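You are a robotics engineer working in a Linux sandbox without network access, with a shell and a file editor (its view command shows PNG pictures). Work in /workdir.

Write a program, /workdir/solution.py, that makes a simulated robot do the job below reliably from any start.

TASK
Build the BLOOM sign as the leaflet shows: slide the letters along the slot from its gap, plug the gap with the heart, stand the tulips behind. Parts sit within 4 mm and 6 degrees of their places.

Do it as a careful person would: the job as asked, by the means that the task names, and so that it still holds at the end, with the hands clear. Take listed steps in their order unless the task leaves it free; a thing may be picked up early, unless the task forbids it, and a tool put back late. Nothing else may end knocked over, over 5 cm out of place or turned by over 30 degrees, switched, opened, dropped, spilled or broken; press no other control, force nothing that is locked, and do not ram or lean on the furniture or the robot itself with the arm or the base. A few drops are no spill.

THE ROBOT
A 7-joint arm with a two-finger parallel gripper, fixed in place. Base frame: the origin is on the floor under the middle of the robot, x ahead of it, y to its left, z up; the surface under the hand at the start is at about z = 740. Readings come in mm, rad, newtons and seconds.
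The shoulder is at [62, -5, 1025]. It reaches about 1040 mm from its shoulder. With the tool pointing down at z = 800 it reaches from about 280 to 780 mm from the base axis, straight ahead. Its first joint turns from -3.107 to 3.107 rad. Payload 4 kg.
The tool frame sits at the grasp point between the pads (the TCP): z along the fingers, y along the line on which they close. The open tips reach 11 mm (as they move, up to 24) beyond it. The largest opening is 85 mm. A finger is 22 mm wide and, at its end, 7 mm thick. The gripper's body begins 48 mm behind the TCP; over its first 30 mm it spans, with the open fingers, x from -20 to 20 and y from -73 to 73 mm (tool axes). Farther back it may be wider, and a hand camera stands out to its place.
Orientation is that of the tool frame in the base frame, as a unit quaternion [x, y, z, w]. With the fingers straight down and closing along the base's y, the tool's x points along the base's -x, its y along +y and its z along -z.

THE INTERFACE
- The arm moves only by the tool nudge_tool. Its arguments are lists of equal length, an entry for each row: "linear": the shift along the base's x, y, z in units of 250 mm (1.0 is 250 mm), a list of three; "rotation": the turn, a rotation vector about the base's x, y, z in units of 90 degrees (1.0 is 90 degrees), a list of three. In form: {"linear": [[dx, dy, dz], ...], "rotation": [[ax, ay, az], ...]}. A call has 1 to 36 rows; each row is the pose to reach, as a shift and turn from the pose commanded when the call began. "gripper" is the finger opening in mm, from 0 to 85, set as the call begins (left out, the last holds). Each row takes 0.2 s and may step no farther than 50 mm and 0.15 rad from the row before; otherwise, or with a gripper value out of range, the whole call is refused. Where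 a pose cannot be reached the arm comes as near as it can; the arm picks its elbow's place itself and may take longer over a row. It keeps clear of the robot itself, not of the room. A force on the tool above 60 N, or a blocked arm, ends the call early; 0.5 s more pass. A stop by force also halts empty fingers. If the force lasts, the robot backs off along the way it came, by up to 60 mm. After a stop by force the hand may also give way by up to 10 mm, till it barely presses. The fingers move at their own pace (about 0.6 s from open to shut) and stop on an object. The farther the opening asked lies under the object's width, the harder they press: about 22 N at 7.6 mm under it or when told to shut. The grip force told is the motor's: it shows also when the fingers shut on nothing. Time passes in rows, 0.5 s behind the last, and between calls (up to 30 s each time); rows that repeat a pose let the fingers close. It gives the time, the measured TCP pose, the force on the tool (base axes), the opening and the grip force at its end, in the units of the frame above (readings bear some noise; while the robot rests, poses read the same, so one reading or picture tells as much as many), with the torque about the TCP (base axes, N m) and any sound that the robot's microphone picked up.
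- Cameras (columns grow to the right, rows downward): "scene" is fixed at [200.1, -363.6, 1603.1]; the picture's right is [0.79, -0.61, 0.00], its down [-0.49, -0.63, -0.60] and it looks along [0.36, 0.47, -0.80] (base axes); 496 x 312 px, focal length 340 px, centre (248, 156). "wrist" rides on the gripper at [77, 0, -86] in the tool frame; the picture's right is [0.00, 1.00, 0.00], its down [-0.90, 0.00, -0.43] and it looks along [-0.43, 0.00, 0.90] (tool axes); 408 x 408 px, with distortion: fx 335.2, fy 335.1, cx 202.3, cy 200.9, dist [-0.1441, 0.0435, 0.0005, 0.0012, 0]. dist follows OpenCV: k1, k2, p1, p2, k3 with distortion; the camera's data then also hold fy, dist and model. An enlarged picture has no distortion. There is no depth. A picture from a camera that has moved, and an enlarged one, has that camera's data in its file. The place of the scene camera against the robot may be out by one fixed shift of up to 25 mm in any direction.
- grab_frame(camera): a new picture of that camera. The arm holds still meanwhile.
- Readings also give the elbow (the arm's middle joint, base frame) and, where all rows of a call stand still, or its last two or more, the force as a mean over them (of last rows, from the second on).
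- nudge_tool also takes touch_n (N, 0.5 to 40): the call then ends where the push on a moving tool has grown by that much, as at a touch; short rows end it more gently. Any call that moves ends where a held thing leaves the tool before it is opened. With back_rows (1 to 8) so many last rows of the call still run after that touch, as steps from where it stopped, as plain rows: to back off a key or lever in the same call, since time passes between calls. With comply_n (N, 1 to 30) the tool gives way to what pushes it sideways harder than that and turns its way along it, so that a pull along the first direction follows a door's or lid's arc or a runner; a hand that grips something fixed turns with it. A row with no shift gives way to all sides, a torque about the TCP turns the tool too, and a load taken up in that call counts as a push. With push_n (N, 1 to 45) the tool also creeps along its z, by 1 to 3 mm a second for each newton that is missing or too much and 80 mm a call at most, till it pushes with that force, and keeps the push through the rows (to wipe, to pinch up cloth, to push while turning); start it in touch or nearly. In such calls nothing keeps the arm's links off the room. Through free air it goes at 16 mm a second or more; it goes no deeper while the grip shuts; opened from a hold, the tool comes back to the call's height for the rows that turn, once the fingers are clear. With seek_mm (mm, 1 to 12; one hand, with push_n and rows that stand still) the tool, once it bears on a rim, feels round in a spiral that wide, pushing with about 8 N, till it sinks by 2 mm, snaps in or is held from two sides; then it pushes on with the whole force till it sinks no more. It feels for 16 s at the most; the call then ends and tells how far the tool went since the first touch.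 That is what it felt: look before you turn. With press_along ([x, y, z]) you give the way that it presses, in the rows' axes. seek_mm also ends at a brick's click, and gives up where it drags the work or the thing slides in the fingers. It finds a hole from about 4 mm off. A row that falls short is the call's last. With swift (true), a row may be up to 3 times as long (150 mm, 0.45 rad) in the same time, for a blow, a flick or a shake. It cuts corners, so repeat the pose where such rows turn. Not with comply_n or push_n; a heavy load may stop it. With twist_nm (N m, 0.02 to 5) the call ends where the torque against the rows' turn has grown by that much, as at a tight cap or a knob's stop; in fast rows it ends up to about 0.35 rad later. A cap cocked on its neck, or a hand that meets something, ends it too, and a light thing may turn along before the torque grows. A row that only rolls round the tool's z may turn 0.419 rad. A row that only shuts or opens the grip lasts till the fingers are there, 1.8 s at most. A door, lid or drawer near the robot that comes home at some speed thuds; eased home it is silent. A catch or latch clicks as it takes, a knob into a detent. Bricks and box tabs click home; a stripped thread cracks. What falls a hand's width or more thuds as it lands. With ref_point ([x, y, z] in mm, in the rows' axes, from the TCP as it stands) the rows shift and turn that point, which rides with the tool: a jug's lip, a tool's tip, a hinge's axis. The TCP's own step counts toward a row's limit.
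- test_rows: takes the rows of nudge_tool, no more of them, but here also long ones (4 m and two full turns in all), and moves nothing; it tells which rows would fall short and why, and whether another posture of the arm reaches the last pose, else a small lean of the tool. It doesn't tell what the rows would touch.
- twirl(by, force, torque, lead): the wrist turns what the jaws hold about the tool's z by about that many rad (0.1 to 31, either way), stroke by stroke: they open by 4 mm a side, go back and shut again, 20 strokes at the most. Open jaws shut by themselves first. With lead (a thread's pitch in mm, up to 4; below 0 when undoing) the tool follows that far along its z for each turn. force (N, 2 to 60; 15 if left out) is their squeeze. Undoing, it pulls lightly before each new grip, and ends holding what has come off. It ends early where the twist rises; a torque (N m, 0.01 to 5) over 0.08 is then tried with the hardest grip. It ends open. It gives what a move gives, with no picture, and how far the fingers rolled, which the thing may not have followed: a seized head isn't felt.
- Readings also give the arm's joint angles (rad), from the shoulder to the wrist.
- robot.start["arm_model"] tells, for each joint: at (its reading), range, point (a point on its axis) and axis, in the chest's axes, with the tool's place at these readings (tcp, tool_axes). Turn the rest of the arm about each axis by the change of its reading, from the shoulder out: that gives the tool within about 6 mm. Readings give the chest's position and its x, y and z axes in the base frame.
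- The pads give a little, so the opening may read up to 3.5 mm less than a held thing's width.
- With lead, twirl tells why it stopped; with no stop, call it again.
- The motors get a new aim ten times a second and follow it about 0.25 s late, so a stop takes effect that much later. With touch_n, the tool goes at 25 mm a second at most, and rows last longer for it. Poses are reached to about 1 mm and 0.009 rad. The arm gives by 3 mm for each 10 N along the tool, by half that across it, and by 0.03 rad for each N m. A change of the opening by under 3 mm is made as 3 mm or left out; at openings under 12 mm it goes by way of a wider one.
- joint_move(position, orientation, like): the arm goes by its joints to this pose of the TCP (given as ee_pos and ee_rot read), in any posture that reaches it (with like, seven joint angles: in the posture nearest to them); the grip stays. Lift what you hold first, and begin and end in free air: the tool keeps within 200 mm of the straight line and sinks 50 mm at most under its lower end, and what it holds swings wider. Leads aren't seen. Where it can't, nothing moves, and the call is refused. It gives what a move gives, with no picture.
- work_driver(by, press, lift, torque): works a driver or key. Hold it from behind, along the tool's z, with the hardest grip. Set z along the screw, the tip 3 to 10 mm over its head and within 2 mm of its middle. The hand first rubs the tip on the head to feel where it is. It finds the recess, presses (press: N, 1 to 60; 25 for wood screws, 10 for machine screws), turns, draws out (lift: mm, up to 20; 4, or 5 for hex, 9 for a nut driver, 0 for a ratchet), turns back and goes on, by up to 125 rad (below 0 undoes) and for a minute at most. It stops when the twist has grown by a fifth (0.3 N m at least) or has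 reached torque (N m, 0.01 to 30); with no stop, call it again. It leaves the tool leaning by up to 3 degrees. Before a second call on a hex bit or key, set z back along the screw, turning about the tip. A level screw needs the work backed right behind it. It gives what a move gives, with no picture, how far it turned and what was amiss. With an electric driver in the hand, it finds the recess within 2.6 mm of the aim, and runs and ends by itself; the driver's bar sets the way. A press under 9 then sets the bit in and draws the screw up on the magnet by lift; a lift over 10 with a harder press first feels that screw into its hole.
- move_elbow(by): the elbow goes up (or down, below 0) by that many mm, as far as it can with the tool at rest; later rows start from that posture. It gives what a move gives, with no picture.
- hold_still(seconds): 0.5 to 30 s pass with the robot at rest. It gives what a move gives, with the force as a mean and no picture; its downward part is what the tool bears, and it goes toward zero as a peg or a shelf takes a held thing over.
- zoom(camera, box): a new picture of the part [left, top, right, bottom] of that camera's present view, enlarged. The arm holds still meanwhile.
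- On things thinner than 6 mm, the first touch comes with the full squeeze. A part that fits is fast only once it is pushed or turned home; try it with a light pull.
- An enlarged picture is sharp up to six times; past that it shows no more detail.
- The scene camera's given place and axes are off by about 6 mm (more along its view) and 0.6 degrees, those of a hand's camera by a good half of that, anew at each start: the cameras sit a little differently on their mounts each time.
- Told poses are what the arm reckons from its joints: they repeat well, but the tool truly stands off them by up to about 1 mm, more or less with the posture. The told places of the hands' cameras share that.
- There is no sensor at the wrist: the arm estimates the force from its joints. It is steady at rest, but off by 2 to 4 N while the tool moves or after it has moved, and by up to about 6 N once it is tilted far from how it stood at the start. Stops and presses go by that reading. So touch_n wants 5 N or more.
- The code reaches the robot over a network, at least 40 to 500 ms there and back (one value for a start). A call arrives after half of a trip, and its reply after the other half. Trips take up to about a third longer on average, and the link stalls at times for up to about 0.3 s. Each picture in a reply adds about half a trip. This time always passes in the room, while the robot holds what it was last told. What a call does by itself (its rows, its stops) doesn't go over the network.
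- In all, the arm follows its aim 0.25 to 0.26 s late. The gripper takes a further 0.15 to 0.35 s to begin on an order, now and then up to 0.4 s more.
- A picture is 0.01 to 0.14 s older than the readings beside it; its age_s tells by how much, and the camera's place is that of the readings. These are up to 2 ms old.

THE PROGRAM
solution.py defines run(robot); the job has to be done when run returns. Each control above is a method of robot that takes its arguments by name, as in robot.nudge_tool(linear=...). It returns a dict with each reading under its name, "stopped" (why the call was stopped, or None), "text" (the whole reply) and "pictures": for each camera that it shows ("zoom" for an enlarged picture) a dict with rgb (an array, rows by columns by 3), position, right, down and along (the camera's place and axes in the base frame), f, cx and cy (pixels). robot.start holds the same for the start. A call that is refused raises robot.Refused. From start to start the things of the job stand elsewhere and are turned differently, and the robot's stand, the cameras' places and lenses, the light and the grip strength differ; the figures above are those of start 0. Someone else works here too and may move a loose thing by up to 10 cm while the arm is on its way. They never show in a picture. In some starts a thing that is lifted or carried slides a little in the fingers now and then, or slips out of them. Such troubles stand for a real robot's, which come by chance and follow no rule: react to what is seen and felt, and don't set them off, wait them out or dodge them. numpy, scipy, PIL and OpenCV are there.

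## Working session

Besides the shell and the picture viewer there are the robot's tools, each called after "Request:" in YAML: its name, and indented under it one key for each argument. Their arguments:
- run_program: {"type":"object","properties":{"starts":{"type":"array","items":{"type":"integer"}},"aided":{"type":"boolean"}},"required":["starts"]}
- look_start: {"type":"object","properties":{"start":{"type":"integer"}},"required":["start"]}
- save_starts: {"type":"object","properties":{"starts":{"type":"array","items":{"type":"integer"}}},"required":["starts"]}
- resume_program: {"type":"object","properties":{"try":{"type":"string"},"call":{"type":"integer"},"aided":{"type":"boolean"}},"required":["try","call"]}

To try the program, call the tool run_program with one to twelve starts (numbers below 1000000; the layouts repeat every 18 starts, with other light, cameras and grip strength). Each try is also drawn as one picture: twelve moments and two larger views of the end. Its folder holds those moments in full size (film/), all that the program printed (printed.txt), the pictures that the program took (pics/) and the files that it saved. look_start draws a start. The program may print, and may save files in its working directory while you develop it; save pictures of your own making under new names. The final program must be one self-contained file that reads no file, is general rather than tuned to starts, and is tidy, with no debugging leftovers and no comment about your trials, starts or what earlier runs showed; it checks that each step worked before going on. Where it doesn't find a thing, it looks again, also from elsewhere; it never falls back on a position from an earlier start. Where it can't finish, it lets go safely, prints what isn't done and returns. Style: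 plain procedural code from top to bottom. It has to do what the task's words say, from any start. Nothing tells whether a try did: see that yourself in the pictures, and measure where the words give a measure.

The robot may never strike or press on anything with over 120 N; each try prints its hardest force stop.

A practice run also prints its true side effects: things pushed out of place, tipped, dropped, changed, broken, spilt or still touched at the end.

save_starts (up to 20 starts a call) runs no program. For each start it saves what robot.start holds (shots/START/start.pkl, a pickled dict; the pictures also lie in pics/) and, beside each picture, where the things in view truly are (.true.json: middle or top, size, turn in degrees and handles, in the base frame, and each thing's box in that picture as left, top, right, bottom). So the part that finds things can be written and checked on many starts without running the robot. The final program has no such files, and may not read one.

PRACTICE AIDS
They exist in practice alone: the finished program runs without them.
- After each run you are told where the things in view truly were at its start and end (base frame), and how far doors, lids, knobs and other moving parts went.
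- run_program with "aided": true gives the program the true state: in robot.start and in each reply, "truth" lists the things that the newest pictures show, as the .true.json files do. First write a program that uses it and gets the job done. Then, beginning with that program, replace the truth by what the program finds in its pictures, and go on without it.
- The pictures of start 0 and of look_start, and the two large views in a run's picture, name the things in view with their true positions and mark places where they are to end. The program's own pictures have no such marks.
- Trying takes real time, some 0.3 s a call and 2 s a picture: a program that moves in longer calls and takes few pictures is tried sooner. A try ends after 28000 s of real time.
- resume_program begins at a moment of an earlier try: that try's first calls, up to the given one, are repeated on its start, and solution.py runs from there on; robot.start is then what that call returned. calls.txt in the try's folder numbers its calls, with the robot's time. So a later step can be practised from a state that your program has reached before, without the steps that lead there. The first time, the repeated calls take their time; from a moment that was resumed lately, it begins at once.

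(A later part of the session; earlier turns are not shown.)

View /workdir/v/m1.png

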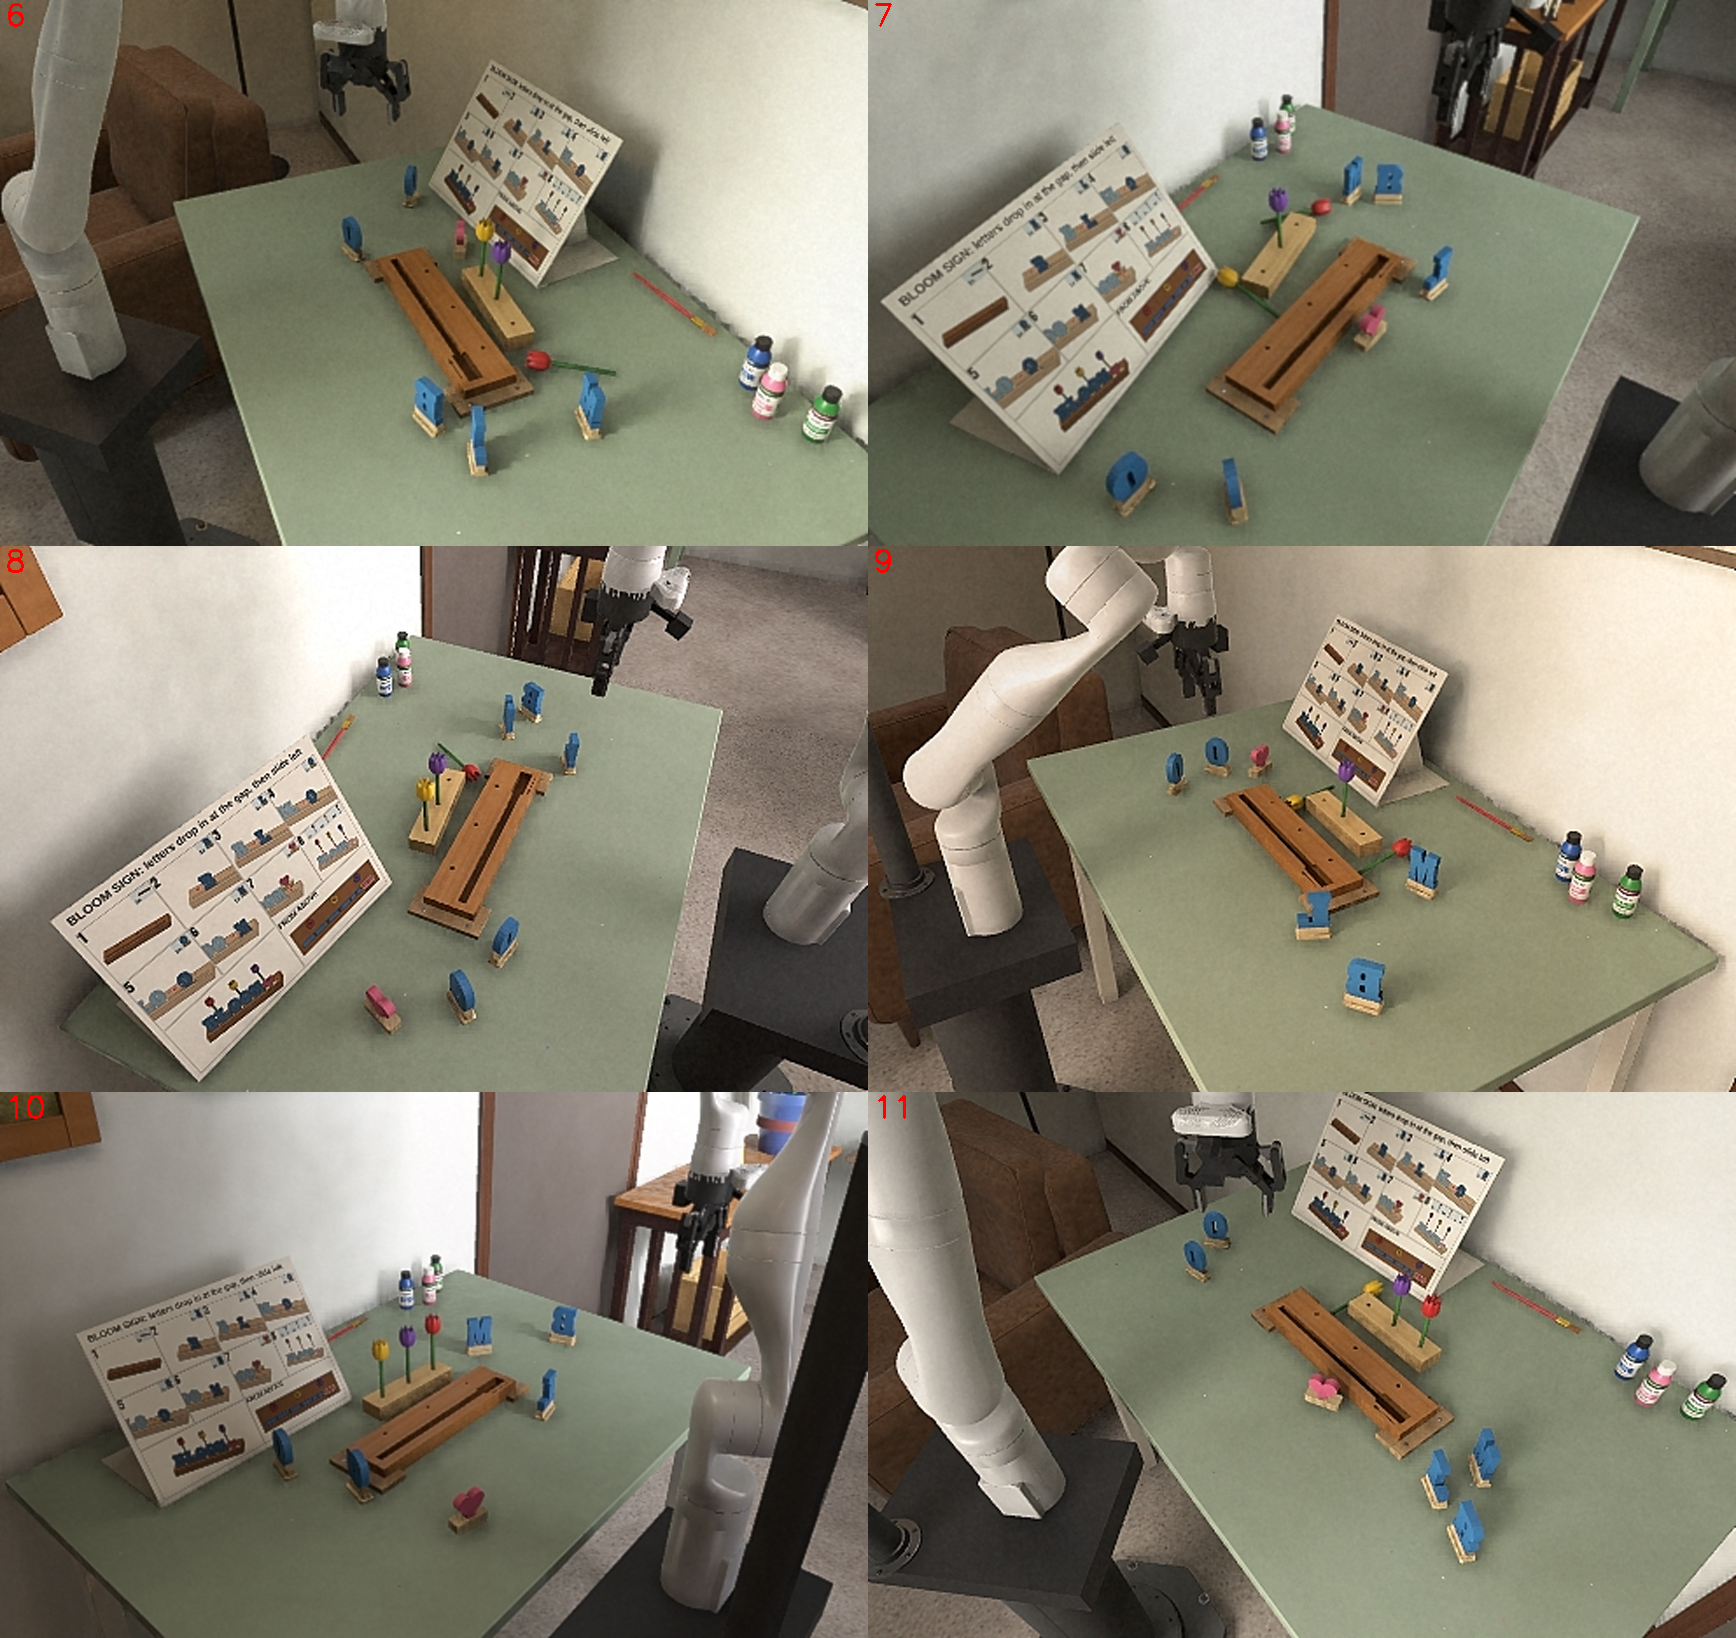

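View /workdir/v/m2.png

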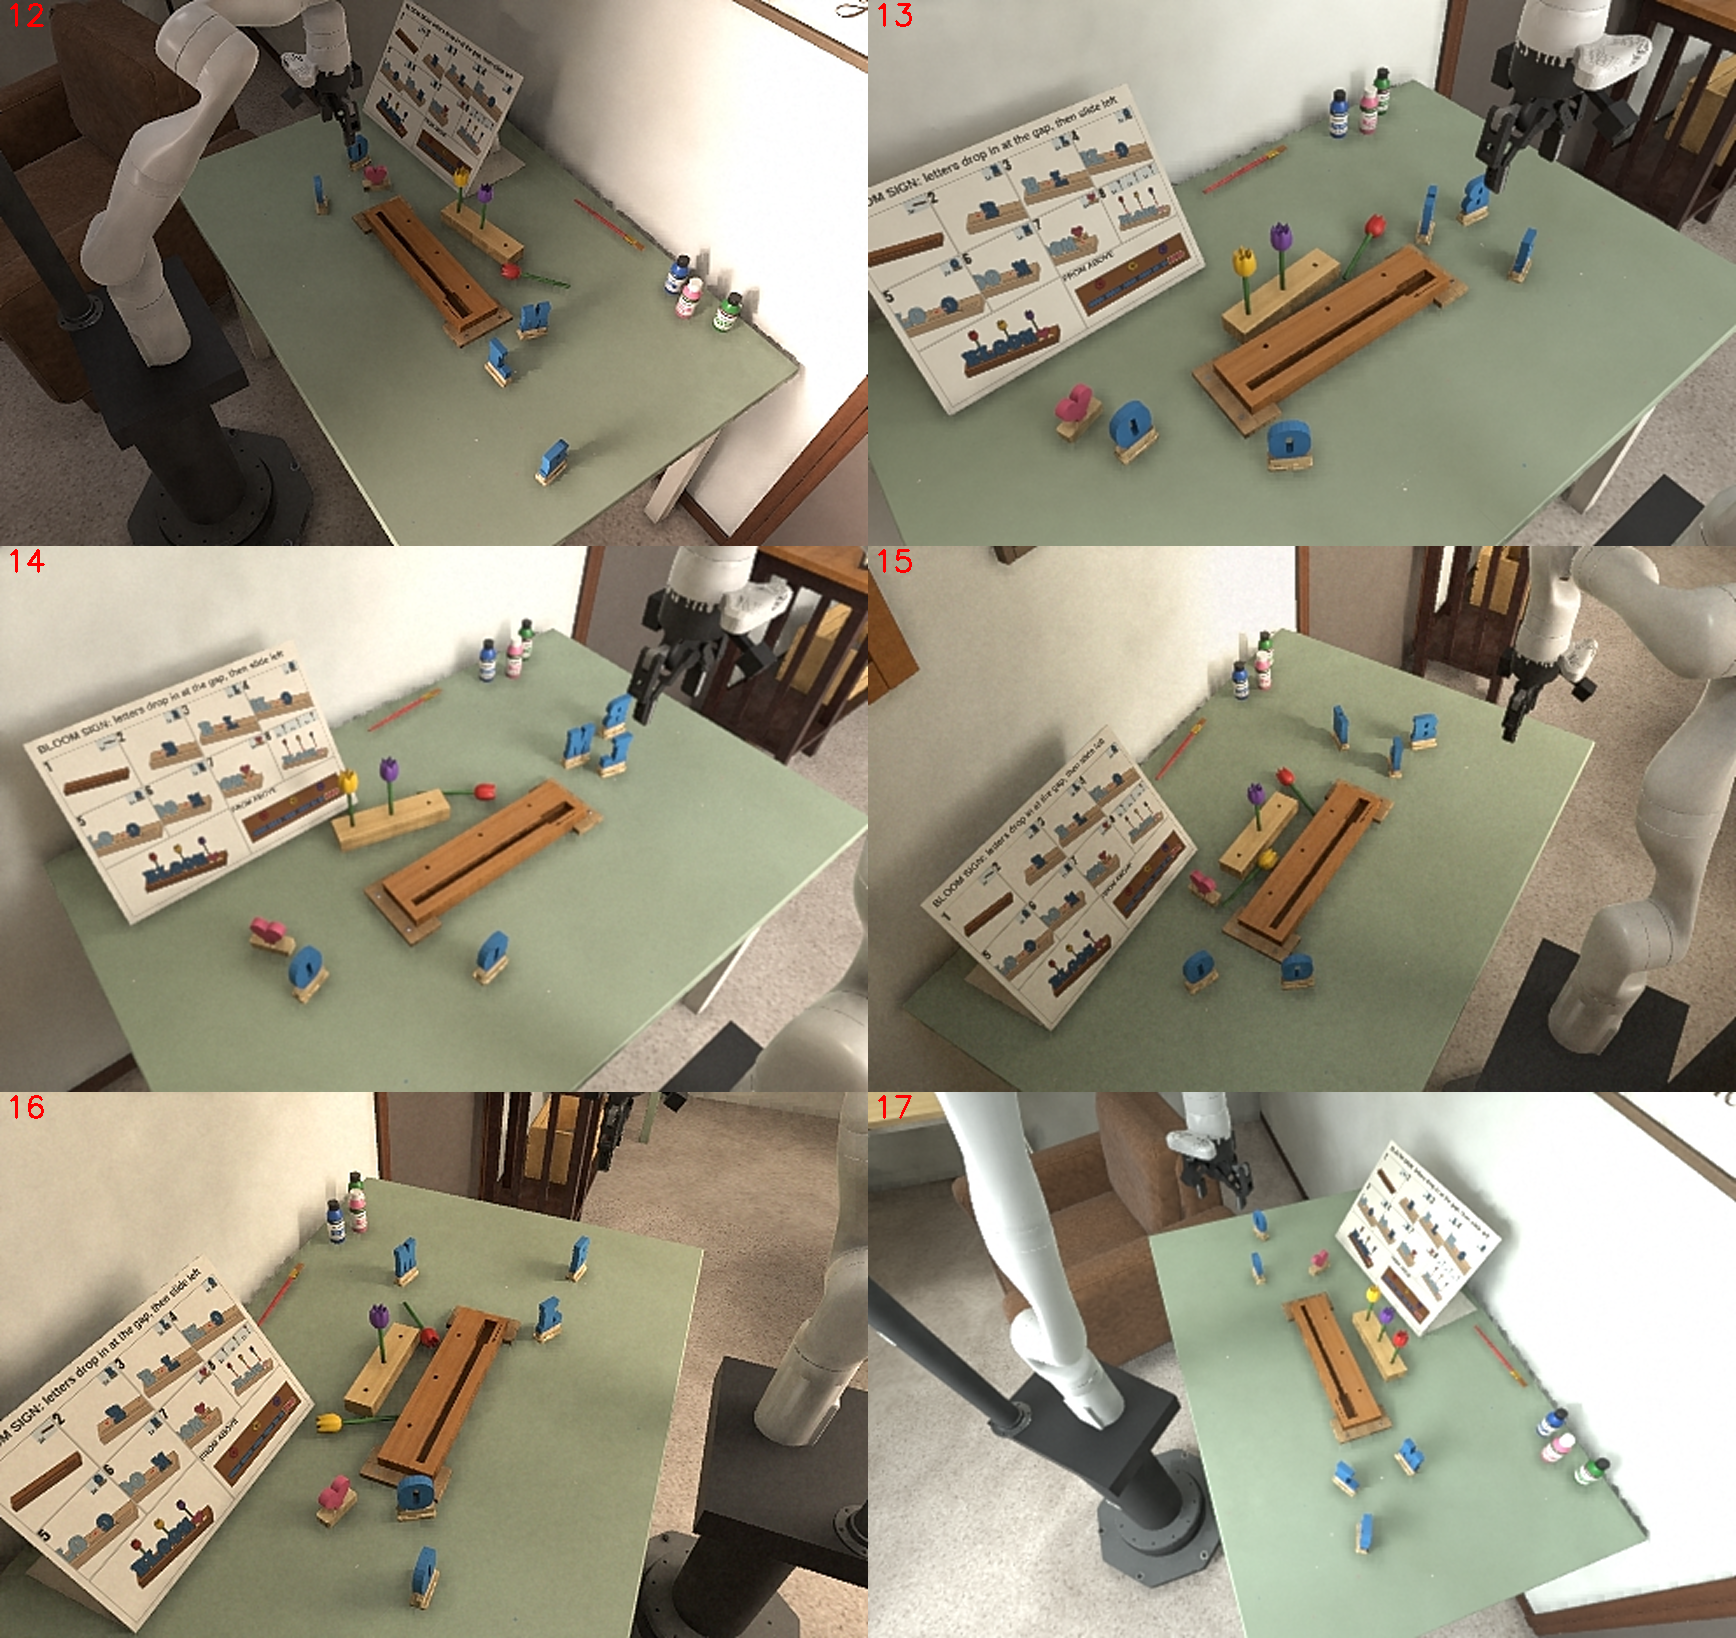

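```bash
cd /workdir; cat > lib0.py <<'E'
import numpy as np, cv2, pickle
from scipy.spatial.transform import Rotation as Rot
class S: pass
def init(robot):
    S.robot=robot; S.last=robot.start
    S.p=np.array(robot.start['ee_pos'],float); S.R=Rot.from_quat(robot.start['ee_rot']).as_matrix()
def down(yaw,pitch=0):
    # yaw: direction of the tool's -x ; pitch: fingers lean forward
    return (Rot.from_euler('z',yaw,degrees=True)*Rot.from_euler('y',180-pitch,degrees=True)).as_matrix()
def goto(p,R=None,grip=None,step=45,hold=1,**kw):
    p=np.array(p,float); R=S.R if R is None else R
    d=p-S.p; w=Rot.from_matrix(R@S.R.T).as_rotvec()
    n=max(1,int(np.ceil(max(np.linalg.norm(d)/step,np.linalg.norm(w)/0.14))))
    fr=[min(1,(i+1)/n) for i in range(n+hold)]
    done=0
    while fr:
        a,fr=fr[:36],fr[36:]
        if grip is not None: kw['gripper']=grip
        r=S.robot.nudge_tool(linear=[list(d*(f-done)/250) for f in a],rotation=[list(w*(f-done)/(np.pi/2)) for f in a],**kw)
        done=a[-1]; S.last=r
        if r['stopped']:
            print('STOP',r['text']); S.p=np.array(r['ee_pos'],float); S.R=Rot.from_quat(r['ee_rot']).as_matrix(); return r
    S.p=p;S.R=R
    return r
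def save(name,r):
    pickle.dump(r,open(name+'.pkl','wb'))
def camto(c,R,grip=None):
    return goto(np.array(c)-R@np.array([77,0,-86.]),R,grip)
E
cat lib0.py > solution.py; cat >> solution.py <<'E'
def run(robot):
    init(robot)
    print(robot.start.get('truth'))
    r=goto(S.p+[0,0,30]); print(r['text']); print(r.keys(), r['pictures'].keys())
    # leaflet
    r=goto([600,230,1050],down(0,25)); print(r['text'])
    r=robot.grab_frame(camera='wrist'); save('a1',r); print(r['text'])
    for i,b in enumerate([[0,0,204,204],[204,0,408,204],[0,204,204,408],[204,204,408,408],[102,102,306,306]]):
        r=robot.zoom(camera='wrist',box=b); save('z%d'%i,r)
    print(r['text'],{k:(v if k!='rgb' else v.shape) for k,v in r['pictures']['zoom'].items()})
    r=robot.zoom(camera='scene',box=[20,100,220,250]); save('zs',r)
    for i,y in enumerate([60,-60,-180]):
        r=goto([560,y,950],down(0,0)); print(r['text'])
        r=robot.grab_frame(camera='wrist'); save('b%d'%i,r)
        r=robot.zoom(camera='wrist',box=[102,70,306,274]); save('bz%d'%i,r)
    print(r.get('truth'))
E
```

```text
(no output)
```

Request:
run_program:
  starts: [10]
  aided: true

```text
start 10: the program ran to its end; ended at 16 s after 18 calls; force stops 0; side effects: none; picture: runs/003_start10/film.png
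truly, at the start (base frame, mm): sign letter b middle [592.0, -489.0, 782.0], turned 17.0 degrees; sign letter l middle [461.0, -224.0, 782.0], turned 103.0 degrees; sign letter o middle [696.0, 213.0, 781.0], turned -15.0 degrees; sign letter o middle [558.0, 171.0, 781.0], turned 163.0 degrees; sign letter m middle [702.0, -328.0, 782.0], turned -124.0 degrees; heart block middle [379.0, 110.0, 771.0], turned 78.0 degrees; red wooden tulip middle [698.0, -172.0, 818.0], turned -92.0 degrees; yellow wooden tulip middle [703.0, -32.0, 818.0], turned -92.0 degrees; purple wooden tulip middle [701.0, -102.0, 818.0], turned -92.0 degrees
truly, at the end (base frame, mm): sign letter b middle [592.0, -489.0, 782.0], turned 17.0 degrees; sign letter l middle [461.0, -224.0, 782.0], turned 103.0 degrees; sign letter o middle [696.0, 213.0, 781.0], turned -15.0 degrees; sign letter o middle [558.0, 171.0, 781.0], turned 163.0 degrees; sign letter m middle [702.0, -328.0, 782.0], turned -124.0 degrees; heart block middle [379.0, 110.0, 771.0], turned 78.0 degrees; red wooden tulip middle [698.0, -172.0, 818.0], turned -92.0 degrees; yellow wooden tulip middle [703.0, -32.0, 818.0], turned -92.0 degrees; purple wooden tulip middle [701.0, -102.0, 818.0], turned -92.0 degrees; slotted sign plinth middle [590.0, -60.0, 755.0], turned -90.0 degrees; drying block middle [699.0, -101.0, 755.0], turned -92.0 degrees
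 [0.0001, 1.0, 0.0], [0.0, 0.0, 1.0]]
time_s: 12.8
ee_pos: [560.2, -60.3, 950.1]
ee_rot: [-0.001, 1.0, 0.002, 0.001]
force: [0.0, 0.5, -0.3]
ft_torque: [-0.04, 0.01, -0.01]
gripper_width: 85.1
grasp_force: 0.0
joint angles: [0.499, 0.754, 1.159, 1.473, -0.7, 1.368, -2.44]
elbow: [321.0, 131.9, 1326.9]
joints allow a turn about the tool's z of: [0.873, -6.283]
chest position: [-0.0, -0.0, 1024.8]
chest axes: [[1.0, -0.0001, 0.0], [0.0001, 1.0, 0.0], [0.0, 0.0, 1.0]]
time_s: 15.0
ee_pos: [560.0, -180.0, 950.1]
ee_rot: [0.0, 1.0, 0.0, 0.0]
force: [-0.3, 0.9, -1.0]
ft_torque: [-0.13, -0.19, -0.03]
gripper_width: 85.1
grasp_force: 0.0
joint angles: [0.211, 0.791, 1.103, 1.361, -0.7, 1.401, -2.264]
elbow: [357.9, 54.9, 1315.9]
joints allow a turn about the tool's z of: [1.047, -6.283]
chest position: [-0.0, -0.0, 1024.8]
chest axes: [[1.0, -0.0001, 0.0], [0.0001, 1.0, 0.0], [0.0, 0.0, 1.0]]
[{'name': 'sign letter b', 'centre': [592.0, -489.0, 782.0], 'size': [56.0, 24.0, 84.0], 'yaw': 17.0, 'tilt': 0, 'foot_top_z': [740.0, 824.0]}, {'name': 'sign letter l', 'centre': [461.0, -224.0, 782.0], 'size': [56.0, 24.0, 84.0], 'yaw': 103.0, 'tilt': 0, 'foot_top_z': [740.0, 824.0]}, {'name': 'sign letter o', 'centre': [696.0, 213.0, 781.0], 'size': [56.0, 24.0, 83.0], 'yaw': -15.0, 'tilt': 0, 'foot_top_z': [740.0, 823.0]}, {'name': 'sign letter o', 'centre': [558.0, 171.0, 781.0], 'size': [56.0, 24.0, 83.0], 'yaw': 163.0, 'tilt': 0, 'foot_top_z': [740.0, 823.0]}, {'name': 'sign letter m', 'centre': [702.0, -328.0, 782.0], 'size': [56.0, 24.0, 84.0], 'yaw': -124.0, 'tilt': 0, 'foot_top_z': [740.0, 824.0]}, {'name': 'heart block', 'centre': [379.0, 110.0, 771.0], 'size': [62.0, 24.0, 62.0], 'yaw': 78.0, 'tilt': 0, 'foot_top_z': [740.0, 801.0]}, {'name': 'red wooden tulip', 'centre': [698.0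, -172.0, 818.0], 'size': [32.0, 32.0, 144.0], 'yaw': -92.0, 'tilt': 2, 'foot_top_z': [745.0, 891.0]}, {'name': 'yellow wooden tulip', 'centre': [703.0, -32.0, 818.0], 'size': [32.0, 32.0, 144.0], 'yaw': -92.0, 'tilt': 2, 'foot_top_z': [745.0, 891.0]}, {'name': 'purple wooden tulip', 'centre': [701.0, -102.0, 818.0], 'size': [32.0, 32.0, 144.0], 'yaw': -92.0, 'tilt': 2, 'foot_top_z': [745.0, 891.0]}, {'name': 'slotted sign plinth', 'centre': [590.0, -60.0, 755.0], 'size': [372.0, 90.0, 30.0], 'yaw': -90.0, 'tilt': 0, 'foot_top_z': [740.0, 770.0]}, {'name': 'drying block', 'centre': [699.0, -101.0, 755.0], 'size': [200.0, 50.0, 30.0], 'yaw': -92.0, 'tilt': 0, 'foot_top_z': [740.0, 770.0]}]
```

```bash
cd /workdir; ls -R runs/003_start10; cat runs/003_start10/calls.txt; tail -n +2 runs/003_start10/printed.txt | head -90
```

```text
runs/003_start10:
a1.pkl
b0.pkl
b1.pkl
b2.pkl
bz0.pkl
bz1.pkl
bz2.pkl
calls.txt
film
film.png
pics
printed.txt
solution.py
z0.pkl
z1.pkl
z2.pkl
z3.pkl
z4.pkl
zs.pkl

runs/003_start10/film:
00_0s.png
01_0s.png
02_7s.png
03_7s.png
04_7s.png
05_7s.png
06_13s.png
07_13s.png
08_13s.png
09_13s.png
10_16s.png
11_16s.png

runs/003_start10/pics:
000_scene.json
000_scene.png
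000_wrist.json
000_wrist.png
004_wrist.json
004_wrist.png
005_zoom.json
005_zoom.png
006_zoom.json
006_zoom.png
007_zoom.json
007_zoom.png
008_zoom.json
008_zoom.png
009_zoom.json
009_zoom.png
010_zoom.json
010_zoom.png
012_wrist.json
012_wrist.png
013_zoom.json
013_zoom.png
016_wrist.json
016_wrist.png
017_zoom.json
017_zoom.png
019_wrist.json
019_wrist.png
020_zoom.json
020_zoom.png
1 1.0 s nudge_tool
2 6.7 s nudge_tool
3 6.9 s grab_frame
4 7.2 s zoom
5 7.5 s zoom
6 7.8 s zoom
7 8.1 s zoom
8 8.4 s zoom
9 8.7 s zoom
10 10.7 s nudge_tool
11 10.9 s grab_frame
12 11.2 s zoom
13 12.8 s nudge_tool
14 13.0 s grab_frame
15 13.3 s zoom
16 15.0 s nudge_tool
17 15.2 s grab_frame
18 15.5 s zoom
time_s: 1.0
ee_pos: [278.4, -367.0, 1092.1]
ee_rot: [0.0, 1.0, -0.001, 0.001]
force: [-0.2, 0.2, -1.1]
ft_torque: [-0.1, -0.18, -0.04]
gripper_width: 85.1
grasp_force: 0.1
joint angles: [-1.026, 0.272, 0.014, 1.391, -0.003, 1.477, -2.101]
elbow: [113.9, -99.1, 1429.8]
joints allow a turn about the tool's z of: [1.047, -6.109]
chest position: [-0.0, -0.0, 1024.8]
chest axes: [[1.0, 0.0, 0.0], [0.0, 1.0, 0.0], [0.0, 0.0, 1.0]]
dict_keys(['stopped', 'text', 'time_s', 'ee_pos', 'ee_rot', 'force', 'ft_torque', 'gripper_width', 'grasp_force', 'joint angles', 'elbow', "joints allow a turn about the tool's z of", 'chest position', 'chest axes', 'truth', 'pictures']) dict_keys([])
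time_s: 6.7
ee_pos: [600.4, 230.4, 1049.6]
ee_rot: [-0.002, 0.976, 0.0, 0.216]
force: [0.0, -0.3, 0.9]
ft_torque: [0.03, 0.1, 0.03]
gripper_width: 85.1
grasp_force: 0.1
joint angles: [1.236, 0.667, 1.328, 1.452, -0.679, 1.082, -3.058]
elbow: [156.9, 246.9, 1351.9]
joints allow a turn about the tool's z of: [0.175, -6.283]
chest position: [-0.0, -0.0, 1024.8]
chest axes: [[1.0, 0.0, 0.0], [0.0, 1.0, 0.0], [0.0, 0.0, 1.0]]
taken
1.95 times; it has an f, cx and cy of its own {'position': array([ 495.1,  230.9, 1095.4]), 'right': array([-2.1e-03,  1.0e+00,  7.0e-04]), 'down': array([0.6376, 0.0008, 0.7703]), 'along': array([ 0.7703,  0.002 , -0.6376]), 'f': 652.3, 'cx': 200.6, 'cy': 197.7, 'age_s': 0.118, 'rgb': (408, 408, 3)}
time_s: 10.7
ee_pos: [560.3, 59.6, 950.3]
ee_rot: [-0.001, 1.0, 0.002, 0.001]
force: [-0.7, -0.1, -0.1]
ft_torque: [0.22, -0.03, -0.02]
gripper_width: 85.1
grasp_force: 0.0
joint angles: [0.742, 0.759, 1.168, 1.475, -0.707, 1.372, -2.674]
elbow: [282.8, 191.0, 1326.0]
joints allow a turn about the tool's z of: [0.698, -6.283]
chest position: [-0.0, -0.0, 1024.8]
chest axes: [[1.0, -0.0001, 0.0], [0.0001, 1.0, 0.0], [0.0, 0.0, 1.0]]
time_s: 12.8
ee_pos: [560.2, -60.3, 950.1]
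ee_rot: [-0.001, 1.0, 0.002, 0.001]
force: [0.0, 0.5, -0.3]
ft_torque: [-0.04, 0.01, -0.01]
gripper_width: 85.1
grasp_force: 0.0
joint angles: [0.499, 0.754, 1.159, 1.473, -0.7, 1.368, -2.44]
elbow: [321.0, 131.9, 1326.9]
joints allow a turn about the tool's z of: [0.873, -6.283]
chest position: [-0.0, -0.0, 1024.8]
chest axes: [[1.0, -0.0001, 0.0], [0.0001, 1.0, 0.0], [0.0, 0.0, 1.0]]
time_s: 15.0
ee_pos: [560.0, -180.0, 950.1]
ee_rot: [0.0, 1.0, 0.0, 0.0]
force: [-0.3, 0.9, -1.0]
ft_torque: [-0.13, -0.19, -0.03]
gripper_width: 85.1
grasp_force: 0.0
joint angles: [0.211, 0.791, 1.103, 1.361, -0.7, 1.401, -2.264]
elbow: [357.9, 54.9, 1315.9]
joints allow a turn about the tool's z of: [1.047, -6.283]
chest position: [-0.0, -0.0, 1024.8]
chest axes: [[1.0, -0.0001, 0.0], [0.0001, 1.0, 0.0], [0.0, 0.0, 1.0]]
[{'name': 'sign letter b', 'centre': [592.0, -489.0, 782.0], 'size': [56.0, 24.0, 84.0], 'yaw': 17.0, 'tilt': 0, 'foot_top_z': [740.0, 824.0]}, {'name': 'sign letter l', 'centre': [461.0, -224.0, 782.0], 'size': [56.0, 24.0, 84.0], 'yaw': 103.0, 'tilt': 0, 'foot_top_z': [740.0, 824.0]}, {'name': 'sign letter o', 'centre': [696.0, 213.0, 781.0], 'size': [56.0, 24.0, 83.0], 'yaw': -15.0, 'tilt': 0, 'foot_top_z': [740.0, 823.0]}, {'name': 'sign letter o', 'centre': [558.0, 171.0, 781.0], 'size': [56.0, 24.0, 83.0], 'yaw': 163.0, 'tilt': 0, 'foot_top_z': [740.0, 823.0]}, {'name': 'sign letter m', 'centre': [702.0, -328.0, 782.0], 'size': [56.0, 24.0, 84.0], 'yaw': -124.0, 'tilt': 0, 'foot_top_z': [740.0, 824.0]}, {'name': 'heart block', 'centre': [379.0, 110.0, 771.0], 'size': [62.0, 24.0, 62.0], 'yaw': 78.0, 'tilt': 0, 'foot_top_z': [740.0, 801.0]}, {'name': 'red wooden tulip', 'centre': [698.0, -172.0, 818.0], 'size': [32.0, 32.0, 144.0], 'yaw': -92.0, 'tilt': 2, 'foot_top_z':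 [745.0, 891.0]}, {'name': 'yellow wooden tulip', 'centre': [703.0, -32.0, 818.0], 'size': [32.0, 32.0, 144.0], 'yaw': -92.0, 'tilt': 2, 'foot_top_z': [745.0, 891.0]}, {'name': 'purple wooden tulip', 'centre': [701.0, -102.0, 818.0], 'size': [32.0, 32.0, 144.0], 'yaw': -92.0, 'tilt': 2, 'foot_top_z': [745.0, 891.0]}, {'name': 'slotted sign plinth', 'centre': [590.0, -60.0, 755.0], 'size': [372.0, 90.0, 30.0], 'yaw': -90.0, 'tilt': 0, 'foot_top_z': [740.0, 770.0]}, {'name': 'drying block', 'centre': [699.0, -101.0, 755.0], 'size': [200.0, 50.0, 30.0], 'yaw': -92.0, 'tilt': 0, 'foot_top_z': [740.0, 770.0]}]
```

```bash
cd /workdir; cat > mm.py <<'E'
import sys,cv2,numpy as np
# mm.py out cols size files...
out,cols,sz=sys.argv[1],int(sys.argv[2]),int(sys.argv[3])
ims=[]
for f in sys.argv[4:]:
    im=cv2.imread(f); s=sz/max(im.shape[:2]); im=cv2.resize(im,None,fx=s,fy=s,interpolation=cv2.INTER_CUBIC if s>1 else cv2.INTER_AREA)
    cv2.putText(im,f.split('/')[-1][:-4],(3,14),0,0.5,(0,0,255),1); ims.append(im)
H=max(i.shape[0] for i in ims);W=max(i.shape[1] for i in ims)
ims=[cv2.copyMakeBorder(i,0,H-i.shape[0],0,W-i.shape[1],0) for i in ims]
while len(ims)%cols: ims.append(np.zeros((H,W,3),np.uint8))
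cv2.imwrite(out,np.vstack([np.hstack(ims[i:i+cols]) for i in range(0,len(ims),cols)]))
E
P=runs/003_start10/pics; python3 mm.py v/a.png 3 560 $P/004_wrist.png $P/005_zoom.png $P/006_zoom.png $P/010_zoom.png $P/007_zoom.png $P/008_zoom.png;  python3 mm.py v/b.png 3 560 $P/012_wrist.png $P/016_wrist.png $P/019_wrist.png $P/013_zoom.png $P/017_zoom.png $P/020_zoom.png
```

```text
(no output)
```

View /workdir/v/a.png

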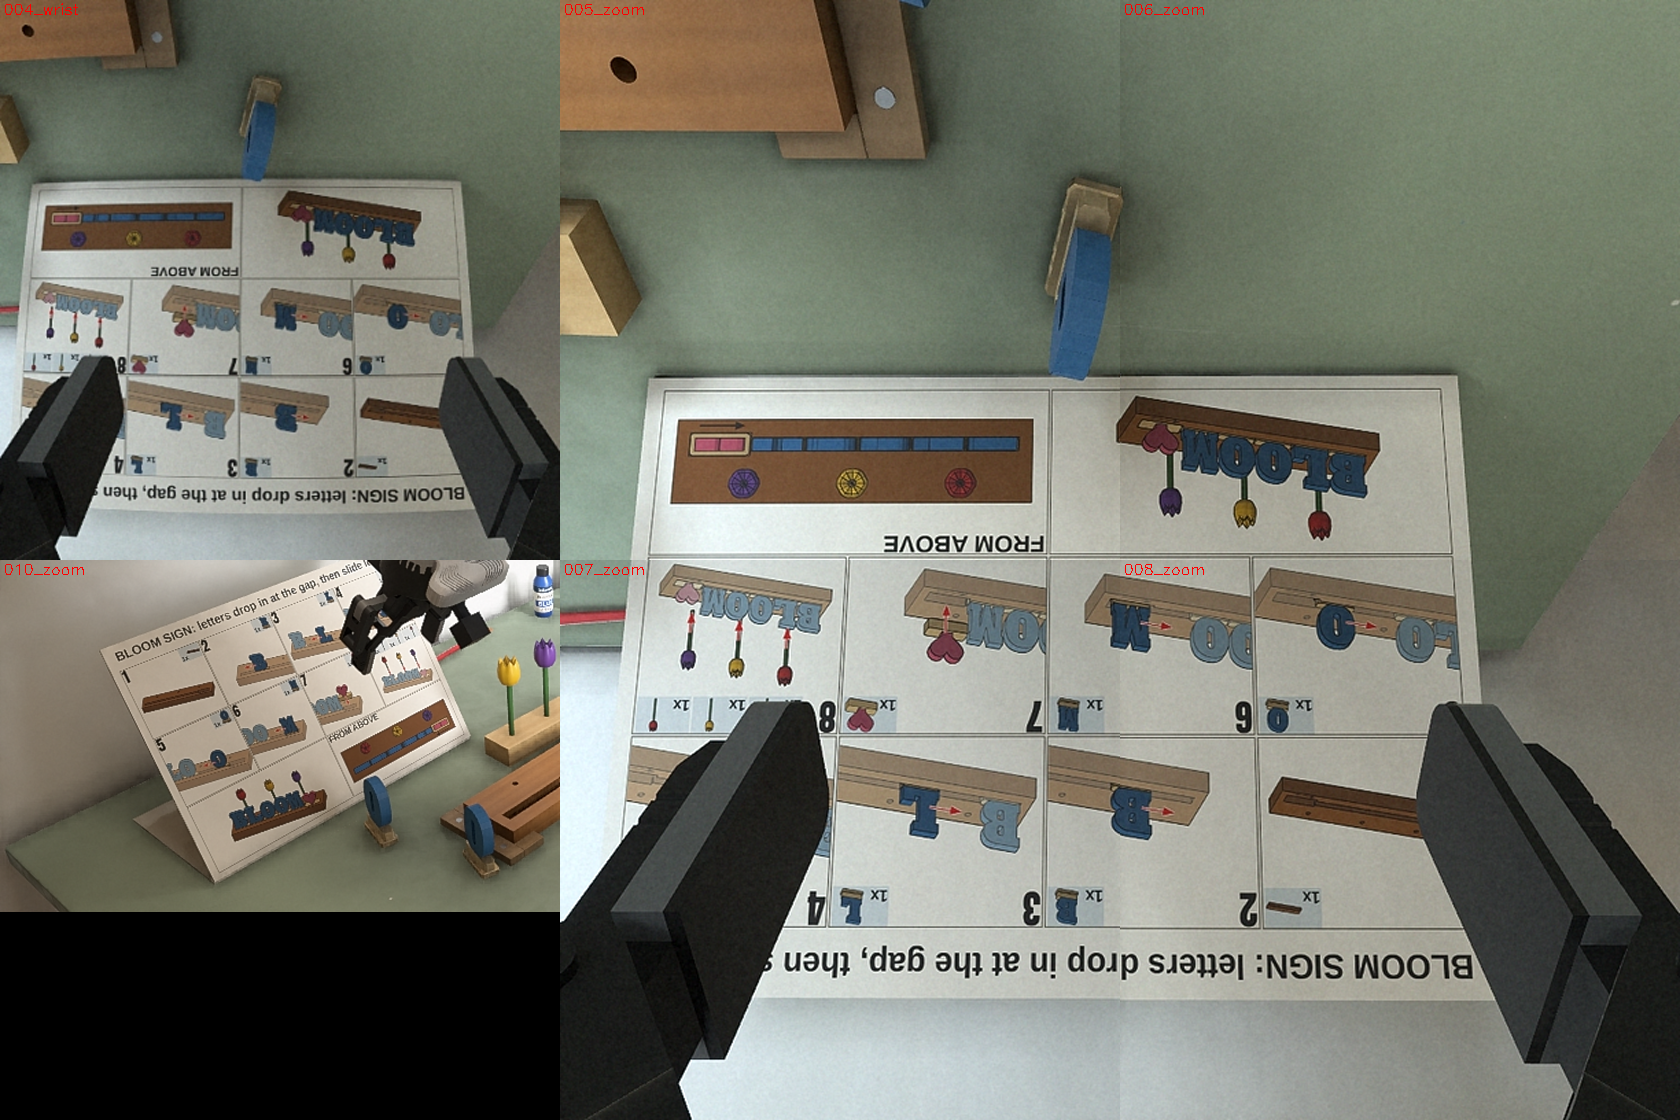

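View /workdir/v/b.png

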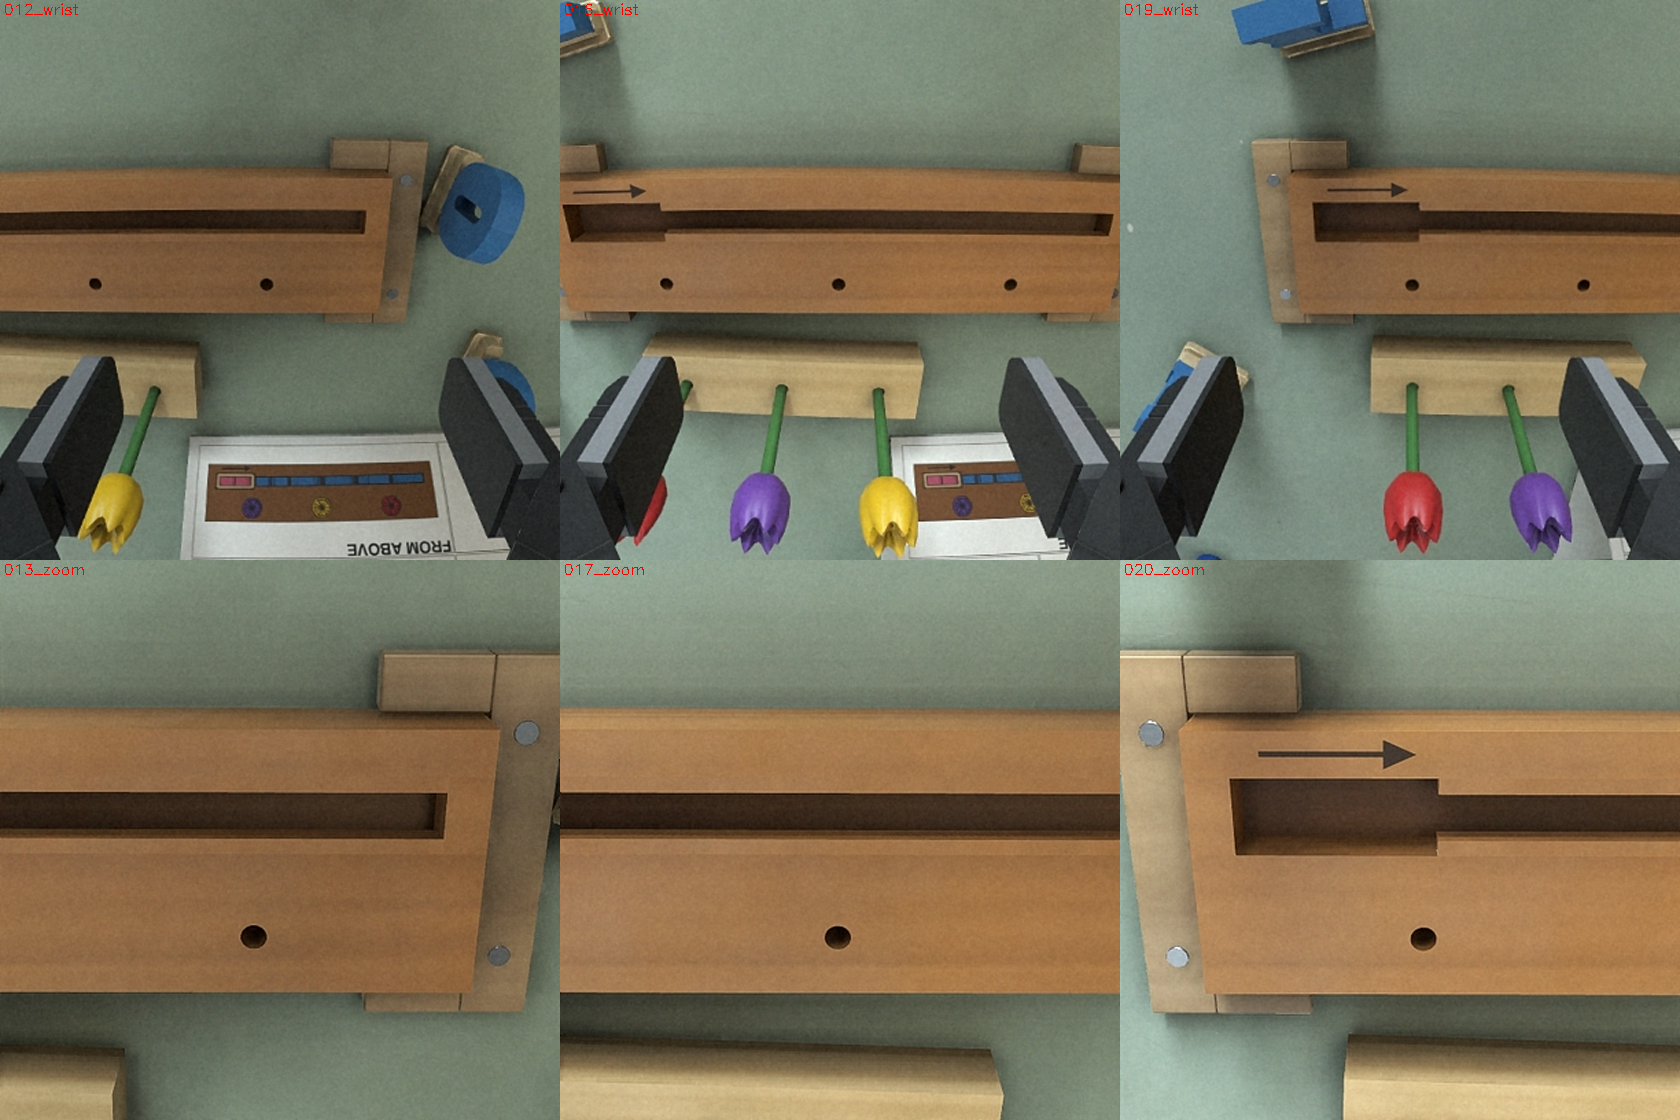

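```bash
cd /workdir; cat > rect.py <<'E'
import pickle,cv2,numpy as np
def proj(p,X):
    d=X-p['position']; x=d@p['right']/(d@p['along']); y=d@p['down']/(d@p['along'])
    if 'dist' in p:
        k1,k2,p1,p2,_=p['dist']; r=x*x+y*y; s=1+k1*r+k2*r*r
        x,y=x*s+2*p1*x*y+p2*(r+2*x*x),y*s+p1*(r+2*y*y)+2*p2*x*y
    return p['f']*x+p['cx'],p.get('fy',p['f'])*y+p['cy']
if __name__=='__main__':
    o=[]
    for n in ['bz0','bz1','bz2']:
        p=pickle.load(open(f'runs/003_start10/{n}.pkl','rb'))['pictures']['zoom']
        X,Y=np.meshgrid(np.arange(-200,200,.25),np.arange(55,-55,-.25))
        W=np.stack([590+Y,-60-X,770+0*X],-1)
        u,v=proj(p,W); im=cv2.remap(p['rgb'][:,:,::-1].copy(),u.astype('f4'),v.astype('f4'),cv2.INTER_CUBIC)
        for x in range(-200,200,10): cv2.line(im,((x+200)*4,0),((x+200)*4,8 if x%50 else 20),(255,255,255))
        o.append(im)
        g=im.astype(float).sum(2); m=(g<0.62*np.median(g[g>0]))&(g>0)
        n_,lab,st,ce=cv2.connectedComponentsWithStats(m.astype('u1'))
        for s,c in zip(st[1:],ce[1:]):
            if s[4]>200: print(n,'x',s[0]/4-200,(s[0]+s[2])/4-200,'y',55-s[1]/4,55-(s[1]+s[3])/4,'c',c[0]/4-200,55-c[1]/4,'d',np.sqrt(s[4]/np.pi)/2)
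    cv2.imwrite('v/a.png',np.vstack(o))
    for s in range(18):
        d=pickle.load(open(f'shots/{s}/start.pkl','rb')); print(s,np.degrees(np.arctan2(d['ee_pos'][1],d['ee_pos'][0])).round(),d['joint angles'],d['chest position'])
E
python3 rect.py
```

```text
bz0 x -94.25 -25.0 y 55.0 14.75 c -46.21540612840468 51.05751459143969 d 18.089294154193436
bz0 x -118.25 -109.5 y 31.5 23.0 c -114.06512605042016 27.41202731092437 d 8.703892974511014
bz0 x -174.75 -33.5 y -7.75 -24.75 c -105.23079457306298 -15.33218275479949 d 51.54621419122501
bz0 x -186.25 -147.5 y -45.0 -55.0 c -166.26358839050133 -47.61306068601583 d 12.280036994226476
bz1 x -28.25 95.25 y 55.0 10.5 c 49.59969971551996 51.42208407965441 d 27.482172083781684
bz1 x -10.25 -2.25 y 54.25 50.0 c -6.035714285714278 52.25115207373272 d 4.155515771293697
bz1 x -99.75 87.0 y 51.0 -29.5 c -3.5582707231476434 -15.528977806336812 d 56.743842429748575
bz1 x -6.0 2.75 y 31.25 22.75 c -1.756641870350677 27.203506907545165 d 8.65346177692701
bz2 x 20.25 171.0 y 55.0 -40.25 c 109.60673157944012 -15.587579580563613 d 58.30838614066649
bz2 x 22.0 163.75 y 55.0 48.5 c 88.50194510481953 51.5747244434839 d 27.136873837754408
bz2 x 106.0 114.5 y 31.5 23.0 c 110.15118152524167 27.276315789473685 d 8.607358828890387
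bz2 x 113.75 161.5 y -31.5 -40.0 c 133.46200834326578 -35.653009535160905 d 11.555561312809525
bz2 x 132.25 182.25 y -44.5 -55.0 c 153.61709585121605 -49.15658082975679 d 16.677028004206477
0 34.0 [0.464, 0.335, -0.279, 1.531, 0.094, 1.288, 2.388] [-0.1, 0.0, 1024.8]
1 -48.0 [-0.935, 0.059, 0.051, 1.56, -0.003, 1.522, -2.155] [0.1, -0.0, 1024.8]
2 -42.0 [-0.766, 0.358, 0.075, 1.499, -0.028, 1.285, -2.299] [0.1, -0.1, 1024.6]
3 -74.0 [-1.41, 0.339, 0.021, 1.445, -0.007, 1.358, -1.71] [0.1, 0.0, 1024.9]
4 28.0 [0.326, 0.471, -0.36, 1.237, 0.161, 1.459, 2.473] [-0.2, -0.0, 1024.9]
5 -24.0 [0.035, 0.264, 0.693, 1.524, -0.169, 1.417, -2.475] [-0.0, 0.0, 1024.9]
6 -37.0 [-0.511, 0.459, 0.368, 1.215, -0.161, 1.494, -2.283] [-0.0, 0.2, 1024.7]
7 -12.0 [0.134, 0.297, 0.527, 1.344, -0.147, 1.539, -2.763] [-0.0, -0.1, 1024.7]
8 -10.0 [0.206, 0.258, 0.545, 1.529, -0.134, 1.393, -2.793] [-0.1, 0.2, 1024.8]
9 2.0 [-0.806, 0.819, -1.703, 1.581, 0.812, 1.658, 2.274] [0.2, -0.0, 1024.8]
10 -53.0 [-1.033, 0.283, 0.005, 1.473, -0.002, 1.384, -2.103] [-0.0, -0.0, 1024.8]
11 -38.0 [-0.681, 0.246, 0.11, 1.468, -0.028, 1.429, -2.349] [0.0, 0.1, 1024.7]
12 7.0 [-0.522, 0.609, -1.162, 1.452, 0.559, 1.443, 2.499] [0.1, -0.1, 1024.9]
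13 -10.0 [0.36, 0.208, 0.714, 1.573, -0.136, 1.414, -2.775] [-0.1, -0.1, 1024.6]
14 -22.0 [-0.103, 0.234, 0.457, 1.417, -0.103, 1.513, -2.587] [-0.1, 0.1, 1024.7]
15 -42.0 [-0.838, 0.278, 0.0, 1.571, 0.0, 1.293, -2.302] [-0.0, -0.1, 1024.9]
16 -23.0 [-0.023, 0.307, 0.602, 1.515, -0.175, 1.375, -2.503] [-0.1, 0.1, 1024.7]
17 -15.0 [0.108, 0.298, 0.578, 1.428, -0.162, 1.464, -2.674] [-0.2, -0.1, 1024.8]
```

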